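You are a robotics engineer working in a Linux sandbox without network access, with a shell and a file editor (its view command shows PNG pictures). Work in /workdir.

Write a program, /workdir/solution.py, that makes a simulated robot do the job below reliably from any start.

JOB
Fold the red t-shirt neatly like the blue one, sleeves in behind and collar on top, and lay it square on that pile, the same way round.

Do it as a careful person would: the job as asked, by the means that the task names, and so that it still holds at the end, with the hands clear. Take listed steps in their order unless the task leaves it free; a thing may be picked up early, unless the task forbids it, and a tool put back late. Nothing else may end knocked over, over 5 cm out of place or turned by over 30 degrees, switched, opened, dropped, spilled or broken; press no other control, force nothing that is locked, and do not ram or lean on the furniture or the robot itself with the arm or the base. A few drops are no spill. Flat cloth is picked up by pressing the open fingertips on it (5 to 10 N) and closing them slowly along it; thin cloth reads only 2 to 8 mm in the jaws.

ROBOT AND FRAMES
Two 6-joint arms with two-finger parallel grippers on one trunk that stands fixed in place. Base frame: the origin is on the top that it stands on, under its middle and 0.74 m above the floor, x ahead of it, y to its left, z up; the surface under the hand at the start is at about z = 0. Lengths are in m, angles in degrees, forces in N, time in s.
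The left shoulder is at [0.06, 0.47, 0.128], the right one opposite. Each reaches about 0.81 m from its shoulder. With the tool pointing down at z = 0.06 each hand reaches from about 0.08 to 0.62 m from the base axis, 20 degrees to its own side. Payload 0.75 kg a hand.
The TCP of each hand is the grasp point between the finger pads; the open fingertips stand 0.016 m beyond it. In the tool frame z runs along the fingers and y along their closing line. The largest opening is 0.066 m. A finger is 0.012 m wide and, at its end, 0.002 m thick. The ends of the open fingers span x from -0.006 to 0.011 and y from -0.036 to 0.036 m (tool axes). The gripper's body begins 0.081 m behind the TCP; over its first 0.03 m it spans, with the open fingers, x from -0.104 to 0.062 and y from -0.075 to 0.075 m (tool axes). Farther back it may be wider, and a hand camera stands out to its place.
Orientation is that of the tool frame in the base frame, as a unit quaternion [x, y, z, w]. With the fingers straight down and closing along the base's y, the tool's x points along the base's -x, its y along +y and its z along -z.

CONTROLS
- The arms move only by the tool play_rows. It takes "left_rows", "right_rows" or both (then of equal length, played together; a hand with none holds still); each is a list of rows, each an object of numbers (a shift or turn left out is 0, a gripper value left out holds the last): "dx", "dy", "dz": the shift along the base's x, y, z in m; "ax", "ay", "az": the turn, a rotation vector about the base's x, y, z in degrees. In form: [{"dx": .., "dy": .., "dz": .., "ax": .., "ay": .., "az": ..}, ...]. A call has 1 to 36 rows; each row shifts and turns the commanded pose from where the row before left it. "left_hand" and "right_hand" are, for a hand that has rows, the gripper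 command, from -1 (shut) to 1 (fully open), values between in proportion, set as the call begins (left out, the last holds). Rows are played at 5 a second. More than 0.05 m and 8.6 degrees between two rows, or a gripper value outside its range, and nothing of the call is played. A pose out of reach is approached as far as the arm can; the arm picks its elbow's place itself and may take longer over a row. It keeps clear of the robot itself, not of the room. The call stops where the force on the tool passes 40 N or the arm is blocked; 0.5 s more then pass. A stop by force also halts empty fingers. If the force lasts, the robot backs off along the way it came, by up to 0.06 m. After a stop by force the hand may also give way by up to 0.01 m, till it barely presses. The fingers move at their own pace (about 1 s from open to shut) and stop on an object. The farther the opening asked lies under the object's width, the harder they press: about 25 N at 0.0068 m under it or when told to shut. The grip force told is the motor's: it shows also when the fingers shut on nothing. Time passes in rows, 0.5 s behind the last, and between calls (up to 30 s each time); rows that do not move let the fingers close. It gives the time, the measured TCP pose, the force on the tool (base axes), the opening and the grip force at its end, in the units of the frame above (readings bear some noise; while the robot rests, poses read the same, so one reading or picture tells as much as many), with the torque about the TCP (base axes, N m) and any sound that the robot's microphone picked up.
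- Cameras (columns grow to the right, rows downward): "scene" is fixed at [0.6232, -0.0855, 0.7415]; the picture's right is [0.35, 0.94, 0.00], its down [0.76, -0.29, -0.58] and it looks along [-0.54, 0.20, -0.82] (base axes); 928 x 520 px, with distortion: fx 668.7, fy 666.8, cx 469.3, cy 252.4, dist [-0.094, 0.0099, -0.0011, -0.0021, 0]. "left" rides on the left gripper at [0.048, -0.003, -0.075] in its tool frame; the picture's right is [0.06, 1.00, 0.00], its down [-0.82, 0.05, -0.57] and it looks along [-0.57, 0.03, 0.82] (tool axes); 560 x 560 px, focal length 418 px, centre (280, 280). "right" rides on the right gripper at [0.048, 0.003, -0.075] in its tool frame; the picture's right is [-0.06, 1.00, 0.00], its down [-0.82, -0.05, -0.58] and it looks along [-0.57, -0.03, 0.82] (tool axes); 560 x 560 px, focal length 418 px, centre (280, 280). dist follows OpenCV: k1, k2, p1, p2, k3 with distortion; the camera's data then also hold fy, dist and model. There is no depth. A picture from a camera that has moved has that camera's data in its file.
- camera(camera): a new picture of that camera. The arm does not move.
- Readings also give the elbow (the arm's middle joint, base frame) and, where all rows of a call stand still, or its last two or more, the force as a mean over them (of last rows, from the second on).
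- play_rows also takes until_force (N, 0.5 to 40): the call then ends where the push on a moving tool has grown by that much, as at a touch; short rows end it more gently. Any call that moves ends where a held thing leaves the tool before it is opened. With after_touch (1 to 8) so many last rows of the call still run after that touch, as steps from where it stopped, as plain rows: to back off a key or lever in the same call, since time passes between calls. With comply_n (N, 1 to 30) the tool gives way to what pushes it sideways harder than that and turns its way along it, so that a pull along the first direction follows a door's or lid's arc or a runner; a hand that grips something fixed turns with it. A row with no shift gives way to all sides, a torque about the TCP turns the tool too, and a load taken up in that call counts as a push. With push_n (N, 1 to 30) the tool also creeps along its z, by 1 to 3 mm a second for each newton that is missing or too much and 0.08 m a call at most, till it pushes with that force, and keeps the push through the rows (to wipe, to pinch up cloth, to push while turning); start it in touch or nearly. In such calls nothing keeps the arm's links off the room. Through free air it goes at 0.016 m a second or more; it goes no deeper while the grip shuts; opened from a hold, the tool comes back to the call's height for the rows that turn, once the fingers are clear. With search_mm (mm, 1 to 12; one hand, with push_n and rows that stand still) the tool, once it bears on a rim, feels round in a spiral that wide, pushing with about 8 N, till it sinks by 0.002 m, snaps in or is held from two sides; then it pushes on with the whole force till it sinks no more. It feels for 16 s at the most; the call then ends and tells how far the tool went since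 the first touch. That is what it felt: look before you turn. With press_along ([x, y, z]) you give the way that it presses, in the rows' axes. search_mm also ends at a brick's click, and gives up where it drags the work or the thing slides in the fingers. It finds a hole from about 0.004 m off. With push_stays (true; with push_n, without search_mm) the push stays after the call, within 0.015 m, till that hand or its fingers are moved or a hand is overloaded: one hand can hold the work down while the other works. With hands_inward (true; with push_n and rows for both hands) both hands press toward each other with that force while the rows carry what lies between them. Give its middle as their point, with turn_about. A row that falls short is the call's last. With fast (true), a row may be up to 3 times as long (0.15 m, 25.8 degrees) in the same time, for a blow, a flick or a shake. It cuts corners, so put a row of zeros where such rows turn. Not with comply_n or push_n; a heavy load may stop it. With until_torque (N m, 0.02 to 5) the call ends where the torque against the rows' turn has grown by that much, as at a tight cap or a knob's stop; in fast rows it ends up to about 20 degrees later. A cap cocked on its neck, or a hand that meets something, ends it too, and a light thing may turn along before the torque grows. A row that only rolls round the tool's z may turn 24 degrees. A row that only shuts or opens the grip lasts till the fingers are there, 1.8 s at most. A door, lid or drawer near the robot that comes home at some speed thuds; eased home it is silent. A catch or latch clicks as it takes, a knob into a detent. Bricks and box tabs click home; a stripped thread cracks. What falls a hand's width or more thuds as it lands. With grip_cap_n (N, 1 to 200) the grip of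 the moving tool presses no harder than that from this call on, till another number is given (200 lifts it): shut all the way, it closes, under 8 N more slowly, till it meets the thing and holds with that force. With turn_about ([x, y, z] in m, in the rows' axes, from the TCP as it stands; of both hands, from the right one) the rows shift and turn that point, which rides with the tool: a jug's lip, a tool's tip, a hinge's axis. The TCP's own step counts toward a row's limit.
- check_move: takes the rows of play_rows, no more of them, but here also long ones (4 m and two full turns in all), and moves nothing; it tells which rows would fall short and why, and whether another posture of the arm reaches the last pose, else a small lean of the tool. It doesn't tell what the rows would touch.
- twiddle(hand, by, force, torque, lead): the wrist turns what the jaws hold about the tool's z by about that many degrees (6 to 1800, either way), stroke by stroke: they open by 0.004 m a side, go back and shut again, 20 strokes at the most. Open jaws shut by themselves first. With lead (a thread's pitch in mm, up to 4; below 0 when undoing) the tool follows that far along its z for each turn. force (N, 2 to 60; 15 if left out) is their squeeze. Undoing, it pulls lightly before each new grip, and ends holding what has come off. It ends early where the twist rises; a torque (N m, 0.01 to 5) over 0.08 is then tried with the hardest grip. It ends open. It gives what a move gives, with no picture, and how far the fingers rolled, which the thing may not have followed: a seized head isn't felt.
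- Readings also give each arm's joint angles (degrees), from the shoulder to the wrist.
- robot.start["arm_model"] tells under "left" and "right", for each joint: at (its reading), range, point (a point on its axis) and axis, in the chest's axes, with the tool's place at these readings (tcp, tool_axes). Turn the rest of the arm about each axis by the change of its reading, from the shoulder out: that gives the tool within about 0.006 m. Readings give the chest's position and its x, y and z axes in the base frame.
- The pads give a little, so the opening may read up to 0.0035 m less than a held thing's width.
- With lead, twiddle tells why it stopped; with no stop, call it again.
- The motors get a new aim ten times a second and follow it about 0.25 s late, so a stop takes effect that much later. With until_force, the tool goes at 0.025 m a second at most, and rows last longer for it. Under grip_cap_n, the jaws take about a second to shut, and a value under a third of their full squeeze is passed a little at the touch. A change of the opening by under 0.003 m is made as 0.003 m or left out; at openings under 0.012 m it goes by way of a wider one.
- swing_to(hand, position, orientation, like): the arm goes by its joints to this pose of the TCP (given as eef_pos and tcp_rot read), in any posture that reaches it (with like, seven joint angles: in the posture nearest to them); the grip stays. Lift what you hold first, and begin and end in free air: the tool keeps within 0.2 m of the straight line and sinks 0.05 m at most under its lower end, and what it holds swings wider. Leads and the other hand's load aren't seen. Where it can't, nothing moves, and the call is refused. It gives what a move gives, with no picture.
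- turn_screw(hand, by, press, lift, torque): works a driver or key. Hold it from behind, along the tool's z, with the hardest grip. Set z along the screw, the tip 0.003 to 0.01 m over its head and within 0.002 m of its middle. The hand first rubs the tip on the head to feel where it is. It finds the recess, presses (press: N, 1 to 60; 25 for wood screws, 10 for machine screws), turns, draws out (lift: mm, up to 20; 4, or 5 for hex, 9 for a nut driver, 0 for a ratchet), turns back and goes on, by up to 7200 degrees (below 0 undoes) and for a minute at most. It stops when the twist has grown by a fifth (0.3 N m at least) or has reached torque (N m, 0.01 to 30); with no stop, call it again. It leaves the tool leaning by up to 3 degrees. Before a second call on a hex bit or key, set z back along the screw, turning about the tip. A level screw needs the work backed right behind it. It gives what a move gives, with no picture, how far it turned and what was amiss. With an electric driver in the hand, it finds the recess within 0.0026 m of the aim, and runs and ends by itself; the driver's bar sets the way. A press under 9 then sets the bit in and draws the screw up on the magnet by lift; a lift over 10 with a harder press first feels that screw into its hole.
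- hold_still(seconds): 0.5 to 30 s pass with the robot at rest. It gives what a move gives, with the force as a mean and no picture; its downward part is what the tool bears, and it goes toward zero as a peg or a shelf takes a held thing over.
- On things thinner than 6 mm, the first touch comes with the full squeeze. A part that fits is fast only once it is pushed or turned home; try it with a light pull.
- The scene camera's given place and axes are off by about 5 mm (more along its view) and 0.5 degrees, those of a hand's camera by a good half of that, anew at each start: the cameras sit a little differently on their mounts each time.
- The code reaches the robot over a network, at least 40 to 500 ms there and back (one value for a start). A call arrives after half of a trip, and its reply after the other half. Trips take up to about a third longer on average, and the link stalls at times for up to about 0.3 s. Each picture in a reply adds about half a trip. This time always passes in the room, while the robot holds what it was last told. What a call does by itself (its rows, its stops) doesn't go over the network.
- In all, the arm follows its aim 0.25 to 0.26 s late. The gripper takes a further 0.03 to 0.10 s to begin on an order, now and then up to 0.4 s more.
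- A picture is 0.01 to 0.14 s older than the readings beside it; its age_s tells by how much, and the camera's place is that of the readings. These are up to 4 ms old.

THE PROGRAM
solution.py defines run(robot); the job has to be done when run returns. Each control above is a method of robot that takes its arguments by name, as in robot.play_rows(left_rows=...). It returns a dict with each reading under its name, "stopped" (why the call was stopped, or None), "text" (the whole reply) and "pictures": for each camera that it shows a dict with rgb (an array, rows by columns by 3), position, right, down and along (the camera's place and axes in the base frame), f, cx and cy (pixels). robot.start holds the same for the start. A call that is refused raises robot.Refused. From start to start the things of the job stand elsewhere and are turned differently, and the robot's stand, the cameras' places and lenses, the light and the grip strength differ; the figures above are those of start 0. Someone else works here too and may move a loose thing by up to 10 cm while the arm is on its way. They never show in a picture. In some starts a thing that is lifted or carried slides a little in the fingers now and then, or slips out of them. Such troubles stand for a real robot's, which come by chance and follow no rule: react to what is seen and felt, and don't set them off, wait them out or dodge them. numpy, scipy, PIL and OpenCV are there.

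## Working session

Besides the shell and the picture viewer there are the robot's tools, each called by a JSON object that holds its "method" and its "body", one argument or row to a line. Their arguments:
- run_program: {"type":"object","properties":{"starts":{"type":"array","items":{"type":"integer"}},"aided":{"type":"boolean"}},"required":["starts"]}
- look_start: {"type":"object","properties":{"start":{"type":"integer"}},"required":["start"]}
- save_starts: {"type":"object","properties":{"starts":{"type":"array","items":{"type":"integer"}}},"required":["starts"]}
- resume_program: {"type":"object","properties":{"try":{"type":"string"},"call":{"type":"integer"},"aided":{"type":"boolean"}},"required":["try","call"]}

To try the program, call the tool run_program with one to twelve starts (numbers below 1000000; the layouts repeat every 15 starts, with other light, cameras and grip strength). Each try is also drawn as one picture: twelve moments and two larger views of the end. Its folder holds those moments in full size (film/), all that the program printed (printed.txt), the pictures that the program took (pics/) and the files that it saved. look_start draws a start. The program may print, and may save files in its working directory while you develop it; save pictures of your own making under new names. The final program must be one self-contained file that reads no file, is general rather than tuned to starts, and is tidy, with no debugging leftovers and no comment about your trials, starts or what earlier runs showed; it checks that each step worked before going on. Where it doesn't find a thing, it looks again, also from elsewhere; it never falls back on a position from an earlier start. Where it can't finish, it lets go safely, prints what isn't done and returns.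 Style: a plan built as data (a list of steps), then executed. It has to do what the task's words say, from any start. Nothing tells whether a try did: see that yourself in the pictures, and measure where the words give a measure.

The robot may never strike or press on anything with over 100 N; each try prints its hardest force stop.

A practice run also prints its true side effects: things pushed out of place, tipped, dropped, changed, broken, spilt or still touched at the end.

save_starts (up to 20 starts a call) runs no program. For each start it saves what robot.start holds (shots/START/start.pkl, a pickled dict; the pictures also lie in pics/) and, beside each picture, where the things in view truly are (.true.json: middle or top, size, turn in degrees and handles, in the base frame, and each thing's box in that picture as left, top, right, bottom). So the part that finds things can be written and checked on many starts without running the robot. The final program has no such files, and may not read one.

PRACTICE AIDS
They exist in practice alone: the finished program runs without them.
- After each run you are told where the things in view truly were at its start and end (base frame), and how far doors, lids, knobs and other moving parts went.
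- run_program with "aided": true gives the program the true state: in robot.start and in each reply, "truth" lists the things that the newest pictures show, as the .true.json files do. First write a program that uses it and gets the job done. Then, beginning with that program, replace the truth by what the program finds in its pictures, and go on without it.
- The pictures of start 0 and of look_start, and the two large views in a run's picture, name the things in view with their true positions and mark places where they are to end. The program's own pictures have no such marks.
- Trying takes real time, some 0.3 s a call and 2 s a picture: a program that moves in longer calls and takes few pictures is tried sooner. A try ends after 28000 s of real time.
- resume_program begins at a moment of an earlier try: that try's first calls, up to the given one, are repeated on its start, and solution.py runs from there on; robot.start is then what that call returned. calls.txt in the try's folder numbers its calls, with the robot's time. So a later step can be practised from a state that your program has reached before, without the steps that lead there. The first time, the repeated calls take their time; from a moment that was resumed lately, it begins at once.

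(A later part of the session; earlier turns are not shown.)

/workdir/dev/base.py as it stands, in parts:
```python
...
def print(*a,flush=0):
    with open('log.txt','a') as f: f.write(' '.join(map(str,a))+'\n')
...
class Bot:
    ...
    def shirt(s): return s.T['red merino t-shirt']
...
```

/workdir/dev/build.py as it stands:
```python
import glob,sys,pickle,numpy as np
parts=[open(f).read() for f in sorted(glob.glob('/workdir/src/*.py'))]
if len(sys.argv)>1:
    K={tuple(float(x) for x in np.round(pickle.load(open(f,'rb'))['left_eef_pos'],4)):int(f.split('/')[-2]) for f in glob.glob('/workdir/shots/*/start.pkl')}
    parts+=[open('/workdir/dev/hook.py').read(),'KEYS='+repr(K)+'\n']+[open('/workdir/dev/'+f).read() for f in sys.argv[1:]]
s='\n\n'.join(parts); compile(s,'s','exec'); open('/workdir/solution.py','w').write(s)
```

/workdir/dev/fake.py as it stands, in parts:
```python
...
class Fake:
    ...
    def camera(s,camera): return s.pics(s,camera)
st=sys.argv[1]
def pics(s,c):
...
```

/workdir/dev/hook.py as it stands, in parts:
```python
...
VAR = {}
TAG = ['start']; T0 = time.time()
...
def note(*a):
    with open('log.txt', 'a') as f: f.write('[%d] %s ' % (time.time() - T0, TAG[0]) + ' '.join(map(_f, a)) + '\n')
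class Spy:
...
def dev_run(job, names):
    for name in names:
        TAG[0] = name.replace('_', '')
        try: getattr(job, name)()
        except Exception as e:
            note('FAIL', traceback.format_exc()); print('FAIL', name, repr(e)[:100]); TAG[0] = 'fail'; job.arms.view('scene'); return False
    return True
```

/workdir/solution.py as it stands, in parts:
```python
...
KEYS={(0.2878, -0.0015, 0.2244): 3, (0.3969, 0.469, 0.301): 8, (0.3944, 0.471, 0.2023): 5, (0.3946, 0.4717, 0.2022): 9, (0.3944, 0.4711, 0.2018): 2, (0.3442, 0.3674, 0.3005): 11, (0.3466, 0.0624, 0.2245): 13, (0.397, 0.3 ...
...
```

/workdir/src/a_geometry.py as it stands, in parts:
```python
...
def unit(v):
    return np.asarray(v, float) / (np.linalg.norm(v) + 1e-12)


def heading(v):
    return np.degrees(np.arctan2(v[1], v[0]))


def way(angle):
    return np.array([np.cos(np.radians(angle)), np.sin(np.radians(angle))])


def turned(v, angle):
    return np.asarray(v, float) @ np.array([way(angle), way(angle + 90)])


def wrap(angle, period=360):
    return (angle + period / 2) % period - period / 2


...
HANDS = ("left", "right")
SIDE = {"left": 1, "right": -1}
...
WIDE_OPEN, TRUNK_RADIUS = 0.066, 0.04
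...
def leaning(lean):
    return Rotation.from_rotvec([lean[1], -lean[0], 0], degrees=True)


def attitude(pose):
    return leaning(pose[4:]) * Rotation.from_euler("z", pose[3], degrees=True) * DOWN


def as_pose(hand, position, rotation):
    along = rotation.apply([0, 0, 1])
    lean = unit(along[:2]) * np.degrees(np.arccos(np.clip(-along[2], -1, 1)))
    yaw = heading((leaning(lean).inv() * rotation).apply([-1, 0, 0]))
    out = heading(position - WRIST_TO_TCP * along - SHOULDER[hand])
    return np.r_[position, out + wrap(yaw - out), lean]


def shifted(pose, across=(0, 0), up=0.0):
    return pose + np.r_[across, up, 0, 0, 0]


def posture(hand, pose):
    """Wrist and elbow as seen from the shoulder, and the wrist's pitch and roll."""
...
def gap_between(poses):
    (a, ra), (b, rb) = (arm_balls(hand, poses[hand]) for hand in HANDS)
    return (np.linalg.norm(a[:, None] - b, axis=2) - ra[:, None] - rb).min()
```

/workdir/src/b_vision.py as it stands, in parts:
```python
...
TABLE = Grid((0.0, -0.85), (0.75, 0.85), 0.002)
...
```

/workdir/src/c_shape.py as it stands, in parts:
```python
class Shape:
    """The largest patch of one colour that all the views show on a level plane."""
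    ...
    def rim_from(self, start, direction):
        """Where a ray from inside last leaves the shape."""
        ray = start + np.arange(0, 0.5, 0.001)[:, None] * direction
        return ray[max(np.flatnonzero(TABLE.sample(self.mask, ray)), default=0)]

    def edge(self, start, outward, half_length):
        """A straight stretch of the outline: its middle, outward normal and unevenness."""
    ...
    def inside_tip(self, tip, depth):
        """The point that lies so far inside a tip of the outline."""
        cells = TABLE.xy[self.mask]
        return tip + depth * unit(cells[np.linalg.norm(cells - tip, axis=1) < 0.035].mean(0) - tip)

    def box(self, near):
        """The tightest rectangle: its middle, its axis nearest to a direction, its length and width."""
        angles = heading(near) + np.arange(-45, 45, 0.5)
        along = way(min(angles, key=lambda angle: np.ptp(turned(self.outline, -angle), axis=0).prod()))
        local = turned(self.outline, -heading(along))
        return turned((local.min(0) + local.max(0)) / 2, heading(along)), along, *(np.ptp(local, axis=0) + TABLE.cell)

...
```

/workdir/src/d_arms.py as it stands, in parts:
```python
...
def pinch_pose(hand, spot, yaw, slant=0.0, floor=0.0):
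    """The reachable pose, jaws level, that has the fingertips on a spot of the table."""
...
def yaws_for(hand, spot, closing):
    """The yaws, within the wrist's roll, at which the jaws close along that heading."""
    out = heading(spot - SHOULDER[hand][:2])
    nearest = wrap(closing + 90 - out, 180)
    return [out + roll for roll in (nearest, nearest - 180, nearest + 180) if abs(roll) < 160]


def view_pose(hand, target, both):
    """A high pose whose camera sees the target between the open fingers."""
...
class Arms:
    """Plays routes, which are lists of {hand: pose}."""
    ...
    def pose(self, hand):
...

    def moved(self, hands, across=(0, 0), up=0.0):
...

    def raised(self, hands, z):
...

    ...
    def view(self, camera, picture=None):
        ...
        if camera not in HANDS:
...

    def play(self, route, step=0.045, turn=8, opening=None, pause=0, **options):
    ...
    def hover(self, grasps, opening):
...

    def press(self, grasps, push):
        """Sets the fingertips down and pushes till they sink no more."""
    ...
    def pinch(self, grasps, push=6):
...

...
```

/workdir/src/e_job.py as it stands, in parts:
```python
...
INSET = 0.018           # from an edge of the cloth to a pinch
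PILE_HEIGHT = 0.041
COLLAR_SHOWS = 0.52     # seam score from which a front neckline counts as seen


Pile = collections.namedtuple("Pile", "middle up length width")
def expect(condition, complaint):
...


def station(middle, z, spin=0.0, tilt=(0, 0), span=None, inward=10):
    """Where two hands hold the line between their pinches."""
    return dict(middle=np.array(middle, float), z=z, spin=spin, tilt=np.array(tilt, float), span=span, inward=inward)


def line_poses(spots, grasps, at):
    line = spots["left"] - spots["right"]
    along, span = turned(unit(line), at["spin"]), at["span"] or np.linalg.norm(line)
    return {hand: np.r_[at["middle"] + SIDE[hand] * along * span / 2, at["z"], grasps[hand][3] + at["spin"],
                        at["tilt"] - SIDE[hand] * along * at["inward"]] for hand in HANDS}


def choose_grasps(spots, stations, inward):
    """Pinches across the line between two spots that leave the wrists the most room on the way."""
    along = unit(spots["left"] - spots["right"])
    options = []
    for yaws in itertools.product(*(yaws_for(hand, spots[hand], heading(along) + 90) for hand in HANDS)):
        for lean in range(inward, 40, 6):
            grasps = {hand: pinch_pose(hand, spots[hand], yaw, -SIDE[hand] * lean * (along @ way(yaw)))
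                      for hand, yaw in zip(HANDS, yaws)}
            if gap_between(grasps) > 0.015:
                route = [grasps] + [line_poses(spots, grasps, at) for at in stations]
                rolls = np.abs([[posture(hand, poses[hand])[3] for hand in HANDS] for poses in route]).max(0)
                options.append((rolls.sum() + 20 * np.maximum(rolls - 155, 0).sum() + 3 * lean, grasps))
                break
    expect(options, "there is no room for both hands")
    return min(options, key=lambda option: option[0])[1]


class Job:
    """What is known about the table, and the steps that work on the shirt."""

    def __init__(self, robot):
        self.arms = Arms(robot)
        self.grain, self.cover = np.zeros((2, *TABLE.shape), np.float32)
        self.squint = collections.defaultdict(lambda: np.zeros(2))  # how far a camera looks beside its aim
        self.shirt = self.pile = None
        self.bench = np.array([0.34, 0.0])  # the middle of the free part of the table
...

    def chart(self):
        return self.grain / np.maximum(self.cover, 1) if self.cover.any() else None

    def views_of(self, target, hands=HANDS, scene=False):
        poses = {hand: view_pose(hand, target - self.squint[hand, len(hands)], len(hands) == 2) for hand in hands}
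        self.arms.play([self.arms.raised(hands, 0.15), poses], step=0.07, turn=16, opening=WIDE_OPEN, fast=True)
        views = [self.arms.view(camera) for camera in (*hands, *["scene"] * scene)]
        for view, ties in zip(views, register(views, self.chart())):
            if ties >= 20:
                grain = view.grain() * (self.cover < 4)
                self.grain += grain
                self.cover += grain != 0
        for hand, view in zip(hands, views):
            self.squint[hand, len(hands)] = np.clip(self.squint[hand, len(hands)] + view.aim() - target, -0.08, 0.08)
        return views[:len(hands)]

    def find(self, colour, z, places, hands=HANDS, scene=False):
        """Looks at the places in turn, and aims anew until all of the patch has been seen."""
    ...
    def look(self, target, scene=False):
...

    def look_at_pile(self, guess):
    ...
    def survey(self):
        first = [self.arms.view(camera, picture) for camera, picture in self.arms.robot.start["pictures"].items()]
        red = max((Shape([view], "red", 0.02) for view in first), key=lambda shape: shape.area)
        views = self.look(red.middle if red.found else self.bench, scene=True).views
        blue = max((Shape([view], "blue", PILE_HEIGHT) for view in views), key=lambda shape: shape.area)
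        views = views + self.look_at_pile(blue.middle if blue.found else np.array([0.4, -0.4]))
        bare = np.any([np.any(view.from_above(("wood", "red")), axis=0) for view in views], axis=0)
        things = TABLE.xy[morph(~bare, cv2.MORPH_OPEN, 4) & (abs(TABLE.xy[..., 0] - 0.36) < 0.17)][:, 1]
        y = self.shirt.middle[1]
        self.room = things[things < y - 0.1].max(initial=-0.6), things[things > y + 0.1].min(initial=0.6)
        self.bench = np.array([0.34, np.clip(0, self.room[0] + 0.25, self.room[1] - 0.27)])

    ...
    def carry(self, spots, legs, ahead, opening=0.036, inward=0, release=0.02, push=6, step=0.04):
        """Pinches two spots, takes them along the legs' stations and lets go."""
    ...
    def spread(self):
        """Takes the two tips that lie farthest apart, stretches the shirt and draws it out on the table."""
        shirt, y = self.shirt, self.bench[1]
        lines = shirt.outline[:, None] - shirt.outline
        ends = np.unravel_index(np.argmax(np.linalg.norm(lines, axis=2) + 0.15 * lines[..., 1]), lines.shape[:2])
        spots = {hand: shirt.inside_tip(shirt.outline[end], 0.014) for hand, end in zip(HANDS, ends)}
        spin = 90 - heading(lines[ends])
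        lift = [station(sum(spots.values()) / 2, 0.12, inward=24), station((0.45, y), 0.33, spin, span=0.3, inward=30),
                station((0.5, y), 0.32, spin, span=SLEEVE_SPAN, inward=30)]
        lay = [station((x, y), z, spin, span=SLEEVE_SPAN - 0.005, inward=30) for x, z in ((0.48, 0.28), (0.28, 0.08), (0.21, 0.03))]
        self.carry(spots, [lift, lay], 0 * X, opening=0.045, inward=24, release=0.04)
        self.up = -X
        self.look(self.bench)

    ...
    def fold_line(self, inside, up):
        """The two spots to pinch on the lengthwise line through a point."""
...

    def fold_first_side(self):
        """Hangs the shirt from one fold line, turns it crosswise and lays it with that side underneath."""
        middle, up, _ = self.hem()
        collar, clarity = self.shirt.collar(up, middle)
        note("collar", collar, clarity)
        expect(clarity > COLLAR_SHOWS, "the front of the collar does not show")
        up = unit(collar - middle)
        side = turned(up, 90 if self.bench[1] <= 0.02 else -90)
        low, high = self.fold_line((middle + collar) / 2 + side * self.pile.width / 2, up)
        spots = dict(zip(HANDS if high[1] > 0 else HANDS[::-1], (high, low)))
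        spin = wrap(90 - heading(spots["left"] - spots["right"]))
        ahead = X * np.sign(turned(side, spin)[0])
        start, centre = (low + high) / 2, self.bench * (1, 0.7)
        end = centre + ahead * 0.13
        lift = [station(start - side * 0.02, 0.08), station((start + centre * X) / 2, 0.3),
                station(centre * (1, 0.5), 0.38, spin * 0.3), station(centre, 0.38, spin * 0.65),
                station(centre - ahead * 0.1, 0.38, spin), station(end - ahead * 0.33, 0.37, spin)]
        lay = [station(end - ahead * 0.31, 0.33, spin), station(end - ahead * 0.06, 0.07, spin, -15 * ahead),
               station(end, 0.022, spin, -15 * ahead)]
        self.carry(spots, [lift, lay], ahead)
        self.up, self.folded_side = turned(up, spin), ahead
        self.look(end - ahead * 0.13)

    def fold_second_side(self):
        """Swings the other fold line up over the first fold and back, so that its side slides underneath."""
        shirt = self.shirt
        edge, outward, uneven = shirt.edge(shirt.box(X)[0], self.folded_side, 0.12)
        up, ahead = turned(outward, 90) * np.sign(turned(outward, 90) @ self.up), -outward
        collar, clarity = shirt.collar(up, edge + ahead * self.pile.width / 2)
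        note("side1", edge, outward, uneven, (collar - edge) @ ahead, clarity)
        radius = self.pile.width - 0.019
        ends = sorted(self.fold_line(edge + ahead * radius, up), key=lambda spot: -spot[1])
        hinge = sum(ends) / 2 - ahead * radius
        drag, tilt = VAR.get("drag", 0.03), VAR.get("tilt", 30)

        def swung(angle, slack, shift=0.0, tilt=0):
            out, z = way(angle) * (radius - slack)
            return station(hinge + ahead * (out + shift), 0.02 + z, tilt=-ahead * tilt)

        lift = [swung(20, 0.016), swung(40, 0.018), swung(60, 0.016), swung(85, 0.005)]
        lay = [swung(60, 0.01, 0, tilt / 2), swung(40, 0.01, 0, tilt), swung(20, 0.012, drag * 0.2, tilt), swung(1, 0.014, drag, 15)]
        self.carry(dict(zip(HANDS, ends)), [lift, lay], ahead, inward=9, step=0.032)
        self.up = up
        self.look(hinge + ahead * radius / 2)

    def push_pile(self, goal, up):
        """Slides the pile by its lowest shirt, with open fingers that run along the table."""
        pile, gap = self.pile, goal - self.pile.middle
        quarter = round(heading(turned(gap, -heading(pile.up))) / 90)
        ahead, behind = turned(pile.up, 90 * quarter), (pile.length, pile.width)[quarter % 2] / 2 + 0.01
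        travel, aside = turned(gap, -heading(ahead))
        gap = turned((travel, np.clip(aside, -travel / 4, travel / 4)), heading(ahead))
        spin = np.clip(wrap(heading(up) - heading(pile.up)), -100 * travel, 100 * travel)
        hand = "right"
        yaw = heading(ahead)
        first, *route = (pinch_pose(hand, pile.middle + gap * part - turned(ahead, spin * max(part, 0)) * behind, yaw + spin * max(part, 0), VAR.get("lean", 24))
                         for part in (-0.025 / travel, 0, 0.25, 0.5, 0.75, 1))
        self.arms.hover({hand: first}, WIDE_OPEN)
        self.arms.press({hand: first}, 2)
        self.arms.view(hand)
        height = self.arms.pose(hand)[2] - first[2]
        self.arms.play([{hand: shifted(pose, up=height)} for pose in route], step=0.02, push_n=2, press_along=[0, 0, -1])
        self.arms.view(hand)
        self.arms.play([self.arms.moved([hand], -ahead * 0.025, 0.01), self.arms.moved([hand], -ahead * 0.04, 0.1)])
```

View /workdir/pics/m.png

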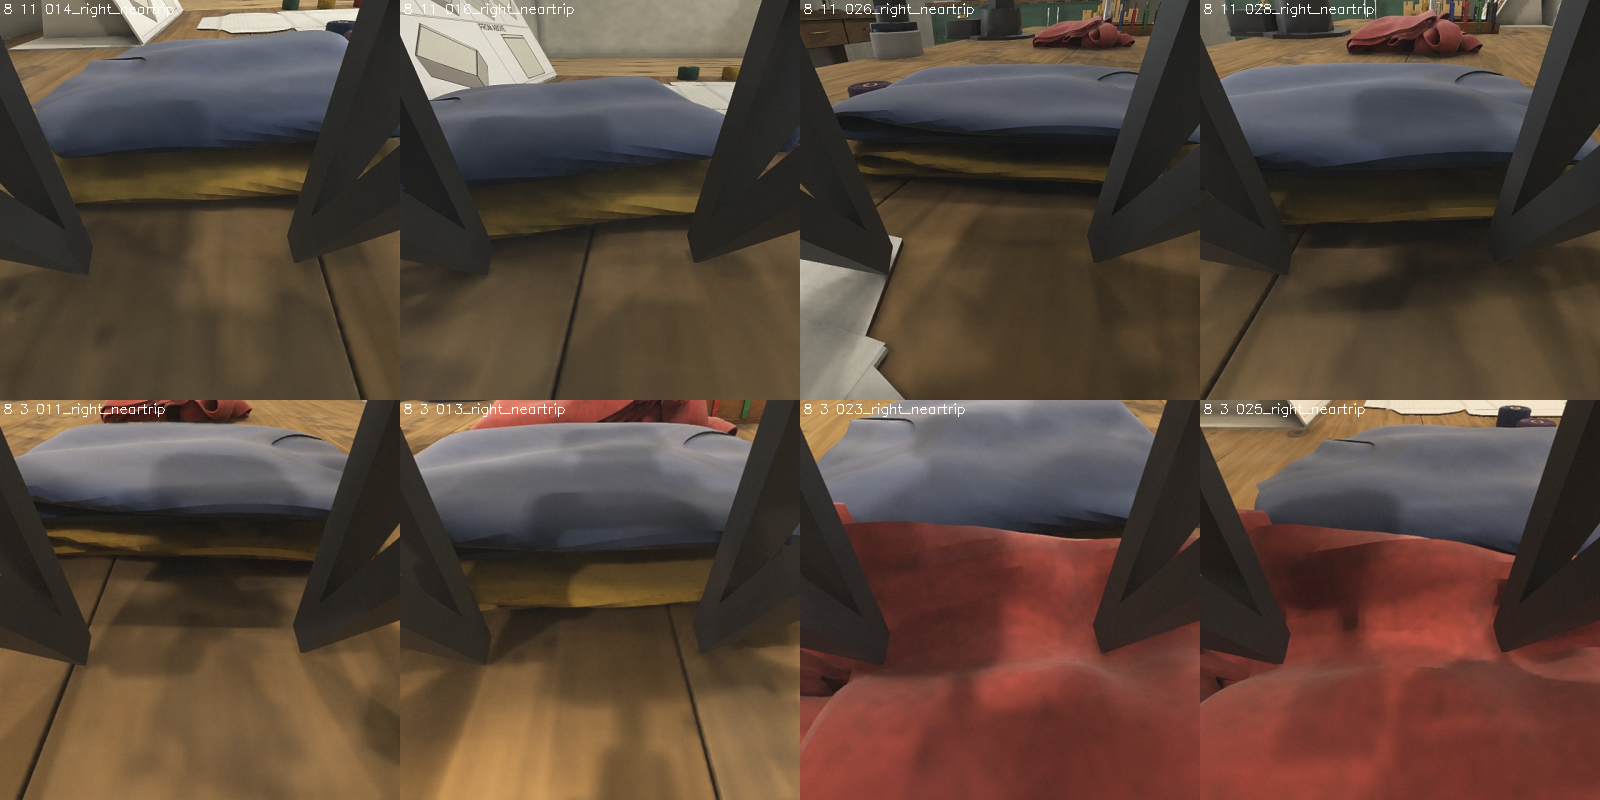

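```bash
cd /workdir; python3 - <<'E'
def sub(f,a,b):
    s=open(f).read(); assert a in s,(f,a); open(f,'w').write(s.replace(a,b,1))
J='src/e_job.py'
sub(J,'''def station(middle, z, spin=0.0, tilt=(0, 0), span=None, inward=10):
    """Where two hands hold the line between their pinches."""
    return dict(middle=np.array(middle, float), z=z, spin=spin, tilt=np.array(tilt, float), span=span, inward=inward)
''','''def station(middle, z, spin=0.0, tilt=(0, 0), span=None, inward=10, keep=False):
    """Where two hands hold the line between their pinches; with keep, inward adds to the lean at the pinch."""
    return dict(middle=np.array(middle, float), z=z, spin=spin, tilt=np.array(tilt, float), span=span, inward=inward, keep=keep)
''')
sub(J,'''                        at["tilt"] - SIDE[hand] * along * at["inward"]] for hand in HANDS}''','''                        at["tilt"] - SIDE[hand] * along * at["inward"] + at["keep"] * along * (grasps[hand][4:] @ unit(line))]
            for hand in HANDS}''')
s=open(J).read()
a=s.index('def choose_grasps'); b=s.index('class Job')
s=s[:a]+'''def choose_grasps(spots, stations, inward, floor=0.0):
    """Pinches across the line between two spots that leave the wrists the most room on the way."""
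    along = unit(spots["left"] - spots["right"])
    options = []
    for yaws in itertools.product(*(yaws_for(hand, spots[hand], heading(along) + 90) for hand in HANDS)):
        for lean in range(inward, 46, 3):
            grasps = {hand: pinch_pose(hand, spots[hand], yaw, -SIDE[hand] * lean * (along @ way(yaw)), floor)
                      for hand, yaw in zip(HANDS, yaws)}
            if gap_between(grasps) > 0.015:
                route = [grasps] + [line_poses(spots, grasps, at) for at in stations]
                rolls = np.abs([[posture(hand, poses[hand])[3] for hand in HANDS] for poses in route]).max(0)
                if rolls.max() < 185:
                    options.append((rolls.sum() + 20 * np.maximum(rolls - 155, 0).sum() + 3 * lean, grasps))
                break
    expect(options, "there is no room for both hands")
    return min(options, key=lambda option: option[0])[1]


'''+s[b:]
a=s.index('    def push_pile')
s=s[:a]+'''    def hang_and_lay(self, spots, spine, up, floor, opening):
        """Hangs the shirt from two pinches on its cross fold and lays it, collar on top, with that fold at spine."""
        start, spin = sum(spots.values()) / 2, wrap(heading(up) + 90 - heading(spots["left"] - spots["right"]))
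        tuck = dict(inward=VAR.get("tuck2" if floor else "tuck", 8), keep=True)
        top = 0.235 + floor
        lift = [station(start, top, **tuck), station((start + spine + up * 0.2) / 2, top, spin / 2, **tuck),
                station(spine + up * 0.21, top, spin, **tuck)]
        lay = [station(spine + up * ahead, floor + z, spin, up * tilt, **tuck)
               for ahead, z, tilt in ((0.19, 0.195, 0), (0.065, 0.075, 20), (0.007, 0.028, 20))]
        self.carry(spots, [lift, lay], -up, opening=opening, push=8, step=0.035, release=0.025)
        self.up = up

    def fold_across(self):
        middle, up, length, width = self.shirt.box(self.up)
        collar, clarity = self.shirt.collar(up, middle)
        note('strip', middle, up, length, width, 'collar off', (collar - middle) @ turned(up, 90), clarity)
        crease = middle + up * (length / 2 - self.pile.length - 0.006)
        spots = {hand: self.shirt.rim_from(crease, side) - side * VAR.get("inset", 0.033)
                 for hand, side in zip(HANDS, (turned(up, 90), turned(up, -90)))}
        spine = np.array([0.3, self.bench[1] / 2])
        self.hang_and_lay(spots, spine, X, 0.0, VAR.get("op", 0.06))
        self.look(spine + 0.1 * X)
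        note("packet", *self.shirt.box(X))

    def slide_aside(self):
        """Presses on the folded shirt and slides it beyond the place where the pile is to stand."""
        hand, (middle, up, length, _) = "right", self.shirt.box(X)
        goal = np.array([MEETING[0] + self.pile.length / 2 + 0.035 + length / 2, -0.06])
        spot, spin = middle + unit(goal - middle) * 0.045, -heading(up)
        shift = goal + turned(spot - middle, spin) - spot
        first, *route = (pinch_pose(hand, spot + shift * part, spin * (part - 1)) for part in np.linspace(0, 1, 5))
        self.arms.hover({hand: first}, WIDE_OPEN)
        self.arms.press({hand: first}, 5)
        height = self.arms.pose(hand)[2] - first[2]
        self.arms.play([{hand: shifted(pose, up=height)} for pose in route], step=0.02, push_n=5, press_along=[0, 0, -1])
        self.look(goal)

    def push_pile(self, pile, goal, up):
        """Slides the pile by its lowest shirt, with open fingers that run just above the table."""
        gap = goal - pile.middle
        quarter = round(heading(turned(gap, -heading(pile.up))) / 90)
        ahead, behind = turned(pile.up, 90 * quarter), (pile.length, pile.width)[quarter % 2] / 2 + 0.014
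        travel, aside = turned(gap, -heading(ahead))
        course = turned((1, np.clip(aside / travel, -0.35, 0.35)), heading(ahead))
        spin = np.clip(wrap(heading(up) - heading(pile.up)), -100 * travel, 100 * travel)
        hand = "right"

        def pusher(part, back=0.0):
            spot = pile.middle + course * travel * part - turned(course * behind + ahead * back, spin * part)
            return pinch_pose(hand, spot, heading(ahead) + spin * part, 24)

        first = pusher(0, 0.018)
        self.arms.hover({hand: first}, WIDE_OPEN)
        self.arms.press({hand: first}, 2)
        height = min(self.arms.pose(hand)[2] - first[2], 0.006) + 0.005
        parts = np.r_[0, np.arange(0.04, travel - 0.02, 0.13) / travel, 1]
        for part in parts:
            self.arms.play([{hand: shifted(pusher(part), up=height)}], step=0.02)
        self.arms.play([self.arms.moved([hand], -ahead * 0.025, 0.01), self.arms.moved([hand], -ahead * 0.04, 0.1)])

    def fetch_pile(self):
        self.look_at_pile(self.pile.middle)
        self.home = self.pile
        for _ in range(3):
            self.push_pile(self.pile, MEETING, X)
            self.look_at_pile(MEETING)
            note("pile", self.pile)
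            if np.linalg.norm(self.pile.middle - MEETING) < 0.025:
                break

    def on_pile(self, guess):
        self.shirt = self.find("red", PILE_HEIGHT + 0.012, [guess], ["right"])
        return Pile(*self.shirt.box(self.pile.up))

    def lay_on_pile(self):
        middle, up, _, _ = self.shirt.box(X)
        spine, down, _ = self.shirt.edge(middle, -up, 0.06)
        opening, deep = VAR.get("op2", 0.045), VAR.get("deep", 0.035)
        spots = {hand: self.shirt.rim_from(spine - down * 0.03, side) - side * VAR.get("inset2", 0.033) + down * (0.03 - deep + opening / 2)
                 for hand, side in zip(HANDS, (turned(down, -90), turned(down, 90)))}
        self.hang_and_lay(spots, self.pile.middle - self.pile.up * self.pile.length / 2, self.pile.up, PILE_HEIGHT, opening)
        self.arms.play([self.arms.raised(HANDS, 0.2), {hand: view_pose(hand, self.bench, True) for hand in HANDS}], step=0.07, turn=16, fast=True)
        self.arms.play([{"left": PARKED["left"]}], step=0.07, turn=16, fast=True)
        top = self.on_pile(self.pile.middle)
        note("laid", top.middle - self.pile.middle, heading(top.up) - heading(self.pile.up), top.length, top.width, self.shirt.area / top.length / top.width)

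    def return_pile(self):
        pile = self.pile
        for _ in range(3):
            self.push_pile(pile, self.home.middle, self.home.up)
            top = self.on_pile(self.home.middle)
            pile = pile._replace(middle=top.middle, up=top.up)
            note("back", pile.middle - self.home.middle)
            if np.linalg.norm(pile.middle - self.home.middle) < 0.02:
                break
'''
open(J,'w').write(s)
sub(J,'PILE_HEIGHT = 0.041\n','''PILE_HEIGHT = 0.041
MEETING = np.array([0.305, -0.12])  # where both hands reach all of the pile
PARKED = {hand: np.array([0.33, 0.3 * SIDE[hand], 0.35, 0, 10, 0]) for hand in HANDS}
''')
sub(J,'np.clip(0, self.room[0] + 0.25, self.room[1] - 0.27)','np.clip(-0.04 if self.room[0] < -0.26 else 0.04, self.room[0] + 0.25, self.room[1] - 0.255)')
sub(J,'''        shirt, y = self.shirt, self.bench[1]
        lines''','''        shirt, y = Shape(self.shirt.views, "red", 0.012), self.bench[1]
        lines''')
sub(J,'shirt.inside_tip(shirt.outline[end], 0.014)','shirt.inside_tip(shirt.outline[end], 0.018)')
sub(J,'''        side = turned(up, 90 if self.bench[1] <= 0.02 else -90)
        low, high = self.fold_line((middle + collar) / 2 + side * self.pile.width / 2, up)
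        spots = dict(zip(HANDS if high[1] > 0 else HANDS[::-1], (high, low)))
''','''        hands = HANDS if self.bench[1] < 0 else HANDS[::-1]
        side = turned(up, 90 * SIDE[hands[0]])
        low, high = self.fold_line((middle + collar) / 2 + side * (self.pile.width / 2 - 0.016), up)
        spots = dict(zip(hands, (high, low)))
''')
sub(J,'self.bench * (1, 0.7)','np.array([self.bench[0], np.interp(self.bench[1], (-0.16, -0.1, -0.01, 0.01, 0.1, 0.16), (-0.115, -0.06, -0.05, 0.05, 0.06, 0.115))])')
sub(J,'''        radius = self.pile.width - 0.019
''','''        half, first_half = self.pile.width / 2, (collar - edge) @ ahead
        radius, drag, tilt = first_half + half + 0.003, np.clip(2 * (half - first_half) - 0.008, 0.02, 0.04), 30
''')
sub(J,'''        drag, tilt = VAR.get("drag", 0.03), VAR.get("tilt", 30)
''','')
sub(J,'''    def views_of(self, target, hands=HANDS, scene=False):
''','''    def views_of(self, target, hands=HANDS, scene=False):
        self.park([hand for hand in HANDS if hand not in hands])
''')
sub(J,'''    def chart(self):''','''    def park(self, hands):
        hands = [hand for hand in hands if np.linalg.norm((self.arms.pose(hand) - PARKED[hand])[:3]) > 0.05]
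        if hands:
            self.arms.play([self.arms.raised(hands, 0.2), {hand: PARKED[hand] for hand in hands}], step=0.07, turn=16, fast=True)

    def chart(self):''')
sub(J,'''        self.arms.play([self.arms.raised(HANDS, 0.2), {hand: view_pose(hand, self.bench, True) for hand in HANDS}], step=0.07, turn=16, fast=True)
        self.arms.play([{"left": PARKED["left"]}], step=0.07, turn=16, fast=True)
''','''        self.park(HANDS)
''')
sub(J,'''        self.arms.hover({hand: first}, WIDE_OPEN)
        self.arms.press({hand: first}, 5)''','''        self.park(["left"])
        self.arms.hover({hand: first}, WIDE_OPEN)
        self.arms.press({hand: first}, 5)''')
E
cat > dev/exp.py <<'E'
_take = Job.take
def take(self, grasps, opening, push=6):
    t = VAR.get('scoop')
    if not t or TAG[0] != 'layonpile': return _take(self, grasps, opening, push)
    f = turned(unit(grasps['left'][:2] - grasps['right'][:2]), -90); G = {}
    for h, g in grasps.items():
        tip = g[:3] + attitude(g).apply([0, 0, .016]); tip[2] = 0
        R = leaning(f * t) * attitude(g); low = min((R.apply([0, s * .033, .016]) for s in (1, -1)), key=lambda p: p[2])
        p = as_pose(h, tip - np.r_[f * .03, 0] - low, R); p[3] = g[3] + wrap(p[3] - g[3]); G[h] = p
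    self.arms.hover(G, .066); self.arms.press(G, 3)
    self.arms.play([self.arms.moved(HANDS, f * .04)], step=.01, push_n=2, press_along=[0, 0, -1]); self.arms.view('right')
    self.arms.play([self.arms.moved(HANDS)], opening=0); self.arms.view('right')
Job.take = take
def run(robot):
    spy = Spy(robot); job = Job(spy)
    key = tuple(np.round(robot.start['left_eef_pos'], 4)); s = KEYS.get(key)
    VAR.update(TABLE_OF_VARS.get(s, {})); note('start', s, VAR)
    if dev_run(job, ['survey']):
        note(job.pile, job.room, job.bench)
        dev_run(job, ['spread', 'lay_flat', 'fold_first_side', 'fold_second_side', 'fold_across', 'slide_aside', 'fetch_pile', 'lay_on_pile', 'return_pile'])
TABLE_OF_VARS = {0: dict(), 12: dict(scoop=30), 4: dict(op2=.06, deep=.05), 10: dict(tuck=0, tuck2=0), 6: dict(op2=.06, deep=.05, tuck2=0), 3: dict(), 9: dict(op2=.035, deep=.028),
  11: dict(inset=.028, inset2=.025), 13: dict(scoop=30, tuck2=0), 14: dict(inset=.028, op=.066, inset2=.025)}
E
python3 dev/build.py exp.py; python3 dev/fake.py 12 | cut -c1-250; grep -A12 FAIL /tmp/fake/log.txt | cut -c1-200;  python3 dev/fake.py 6| cut -c1-250; grep -A12 FAIL /tmp/fake/log.txt | cut -c1-200; grep -E "slideaside #|layonpile #" /tmp/fake/log.txt | grep -v truth | cut -c1-180 | head -20
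```

```text
FAIL fetch_pile Trouble('the blue shirt is not to be seen')
[15] fetchpile FAIL Traceback (most recent call last):
  File "<string>", line 880, in dev_run
  File "<string>", line 810, in fetch_pile
  File "<string>", line 619, in look_at_pile
  File "<string>", line 523, in expect
Trouble: the blue shirt is not to be seen

[15] fail #96 truth {'corners': [[0.234, 0.171, 0.02], [0.215, -0.175, 0.01], [0.419, -0.184, 0.014], [0.415, 0.184, 0.013]], 'top_z': 0.029, 'own_corners': [[0.244, -0.178, 0.002], [0.401, -0.181, 0.
FAIL fetch_pile Trouble('the blue shirt is not to be seen')
[15] fetchpile FAIL Traceback (most recent call last):
  File "<string>", line 880, in dev_run
  File "<string>", line 810, in fetch_pile
  File "<string>", line 619, in look_at_pile
  File "<string>", line 523, in expect
Trouble: the blue shirt is not to be seen

[15] fail #96 truth {'corners': [[0.22, 0.216, 0.013], [0.218, -0.141, 0.014], [0.401, -0.134, 0.008], [0.398, 0.227, 0.014]], 'top_z': 0.025, 'own_corners': [[0.374, 0.226, 0.002], [0.252, 0.213, 0.0
[11] slideaside #78 t0 l [0.33 0.3  0.35] [ 0 10  0] e [0 0 0] F [0 1 1] w66.0 
[11] slideaside #79 t0 r [0.354 0.018 0.176] [0 6 9] e [0 0 0] F [0 0 0] w66.0 
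[11] slideaside #80 t0 r [0.354 0.018 0.076] [-1  1  1] e [0 0 0] F [0 0 0] w66.0 
[11] slideaside #81 t0 r [0.354 0.018 0.024] [0 0 0] e [0 0 0] F [0 0 0] w66.0 
[11] slideaside #82 t0 r [0.354 0.018 0.024] [0 0 0] e [0 0 0] F [0 0 0] w66.0 
[11] slideaside #83 t0 r [ 0.57  -0.077  0.024] [ 0 30  0] e [0 0 0] F [0 0 0] w66.0 
[12] slideaside #84 t0 l [0.319 0.166 0.48 ] [ 71   9 -75] e [0 0 0] F [0 1 1] w66.0 r [ 0.351 -0.196  0.48 ] [-75  11  68] e [0 0 0] F [0 0 0] w66.0 
```

```bash
cd /workdir; sed -i 's/0.035 + length \/ 2, -0.06\]/0.035 + length \/ 2, -0.09]/' src/e_job.py; python3 - <<'E'
s=open('dev/fake.py').read()
s=s[:s.index("st=sys.argv[1]")]+'''
YP={0:-.384,1:-.534,2:-.534,3:-.584,4:-.434,5:-.584,6:-.284,7:-.584,8:-.534,9:-.534,10:-.434,11:-.184,12:-.384,13:-.484,14:-.484}
class FV:
    def __init__(s,P): s.P=P
    def from_above(s,layers,grid=TABLE,z=0):
        def m(p): return cv2.fillPoly(np.zeros(grid.shape,np.uint8),[np.round((np.array(p)-grid.low)/grid.cell).astype(np.int32)[:,::-1]],1)>0
        L=dict(red=m(s.P['red']),blue=m(s.P['blue']),clear=np.ones(grid.shape,bool)); L['wood']=~L['blue']&(grid.xy[...,1]<YP[st]+.715)
        return [L[l] for l in layers]
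def rect(c,a,b): return np.array(c)+np.array([(-a,-b),(a,-b),(a,b),(-a,b)])/2
def views_of(self,target,hands=HANDS,scene=False):
    self.park([h for h in HANDS if h not in hands])
    self.arms.play([self.arms.raised(hands,.15),{h:view_pose(h,target,len(hands)==2) for h in hands}],step=.07,turn=16,opening=.066,fast=True)
    t=TAG[0]; y=self.bench[1]; R=self.arms.robot
    if t=='survey': W['blue']=rect((.335 if st in(1,9) else .385,YP[st]),.19,.172); W['red']=np.array([(.1,0),(.01,.11),(-.09,0),(.03,-.11)])+(.36,YP[st]+.39)
    if t=='spread': W['red']=rect((.34,y),.26,.29)
    if t=='layflat': W['red']=rect((.315,y),.36,.29); W['c']=np.array([.45,y])
    if t=='foldfirstside': W['y']=target[1]; W['red']=rect((.32,target[1]),.24,.365); W['c']=np.array([.27,target[1]])
    if t=='foldsecondside': W['red']=rect((.298,W['y']),.17,.385)
    if t=='foldacross': W['red']=rect(target,.2,.172)
    if t=='slideaside': W['red']=rect((.535,target[1]),.2,.172)
    if t=='fetchpile' and np.allclose(target,MEETING): W['blue']=rect(target,.19,.172)
    if t in('layonpile','returnpile'): W['red']=rect(target,.2,.172)
    return [FV(W)]
Job.views_of=views_of; Arms.view=lambda s,c,p=None:FV(W)
Shape.collar=lambda s,up,spine:(W.get('c'),.8 if s.colour=='red' else up[0])
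for st in map(int,sys.argv[1:]):
    W=dict(red=rect((.36,YP[st]+.39),.2,.2),blue=rect((0,0),0,0)); print('start',st); run(Fake(st,None))
'''
open('dev/fake.py','w').write(s)
E
python3 dev/build.py exp.py; python3 dev/fake.py 0 3 6 11 13 | cut -c1-250; grep -A12 FAIL /tmp/fake/log.txt | cut -c1-200;  grep -E "(foldfirstside|foldacross|layonpile) #.* 0\.0(16|24) *\].*w3\.0" /tmp/fake/log.txt | sed 's/e \[0 0 0\] F [^w]*//g'| cut -c1-180
```

```text
start 0
start 3
start 6
start 11
start 13
[0] foldfirstside #28 t0 l [0.472 0.031 0.024] [-180   15    0] w3.0 r [0.159 0.03  0.024] [0 0 0] w3.0 
[1] foldacross #48 t0 l [ 0.239 -0.057  0.024] [ 0 30  0] w3.0 r [ 0.358 -0.057  0.024] [180 -30   0] w3.0 
[1] layonpile #77 t0 l [ 0.447 -0.03   0.024] [-90   0 -30] w3.0 r [ 0.447 -0.15   0.024] [90  0 30] w3.0 
[2] foldfirstside #28 t0 l [ 0.466 -0.051  0.024] [-185   42   -4] w3.0 r [ 0.16  -0.052  0.024] [0 0 0] w3.0 
[2] foldacross #48 t0 l [ 0.241 -0.085  0.024] [ 0 21  0] w3.0 r [ 0.36  -0.085  0.024] [  0 -21   0] w3.0 
[3] layonpile #79 t0 l [ 0.447 -0.03   0.024] [-90   0 -30] w3.0 r [ 0.447 -0.15   0.024] [90  0 30] w3.0 
[3] foldfirstside #28 t0 l [ 0.16  -0.019  0.024] [0 0 0] w3.0 r [ 0.472 -0.019  0.024] [180  18   0] w3.0 
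[4] foldacross #48 t0 l [0.357 0.059 0.024] [-180  -30    0] w3.0 r [0.238 0.059 0.024] [ 0 30  0] w3.0 
[4] layonpile #76 t0 l [ 0.455 -0.03   0.024] [-90   0 -30] w3.0 r [ 0.455 -0.15   0.024] [90  0 30] w3.0 
[5] foldfirstside #28 t0 l [0.16  0.081 0.024] [0 0 0] w3.0 r [0.466 0.078 0.024] [195  43  12] w3.0 
[6] foldacross #48 t0 l [0.36  0.113 0.024] [-180  -21    0] w3.0 r [0.232 0.112 0.024] [ 5 36  3] w3.0 
[6] layonpile #76 t0 l [ 0.455 -0.023  0.024] [-90   0 -27] w3.0 r [ 0.455 -0.157  0.024] [90  0 27] w3.0 
[7] foldfirstside #28 t0 l [0.472 0.031 0.024] [-180   15    0] w3.0 r [0.159 0.03  0.024] [0 0 0] w3.0 
[7] foldacross #48 t0 l [ 0.234 -0.057  0.024] [ 0 30  0] w3.0 r [ 0.362 -0.057  0.024] [180 -27   0] w3.0 
```

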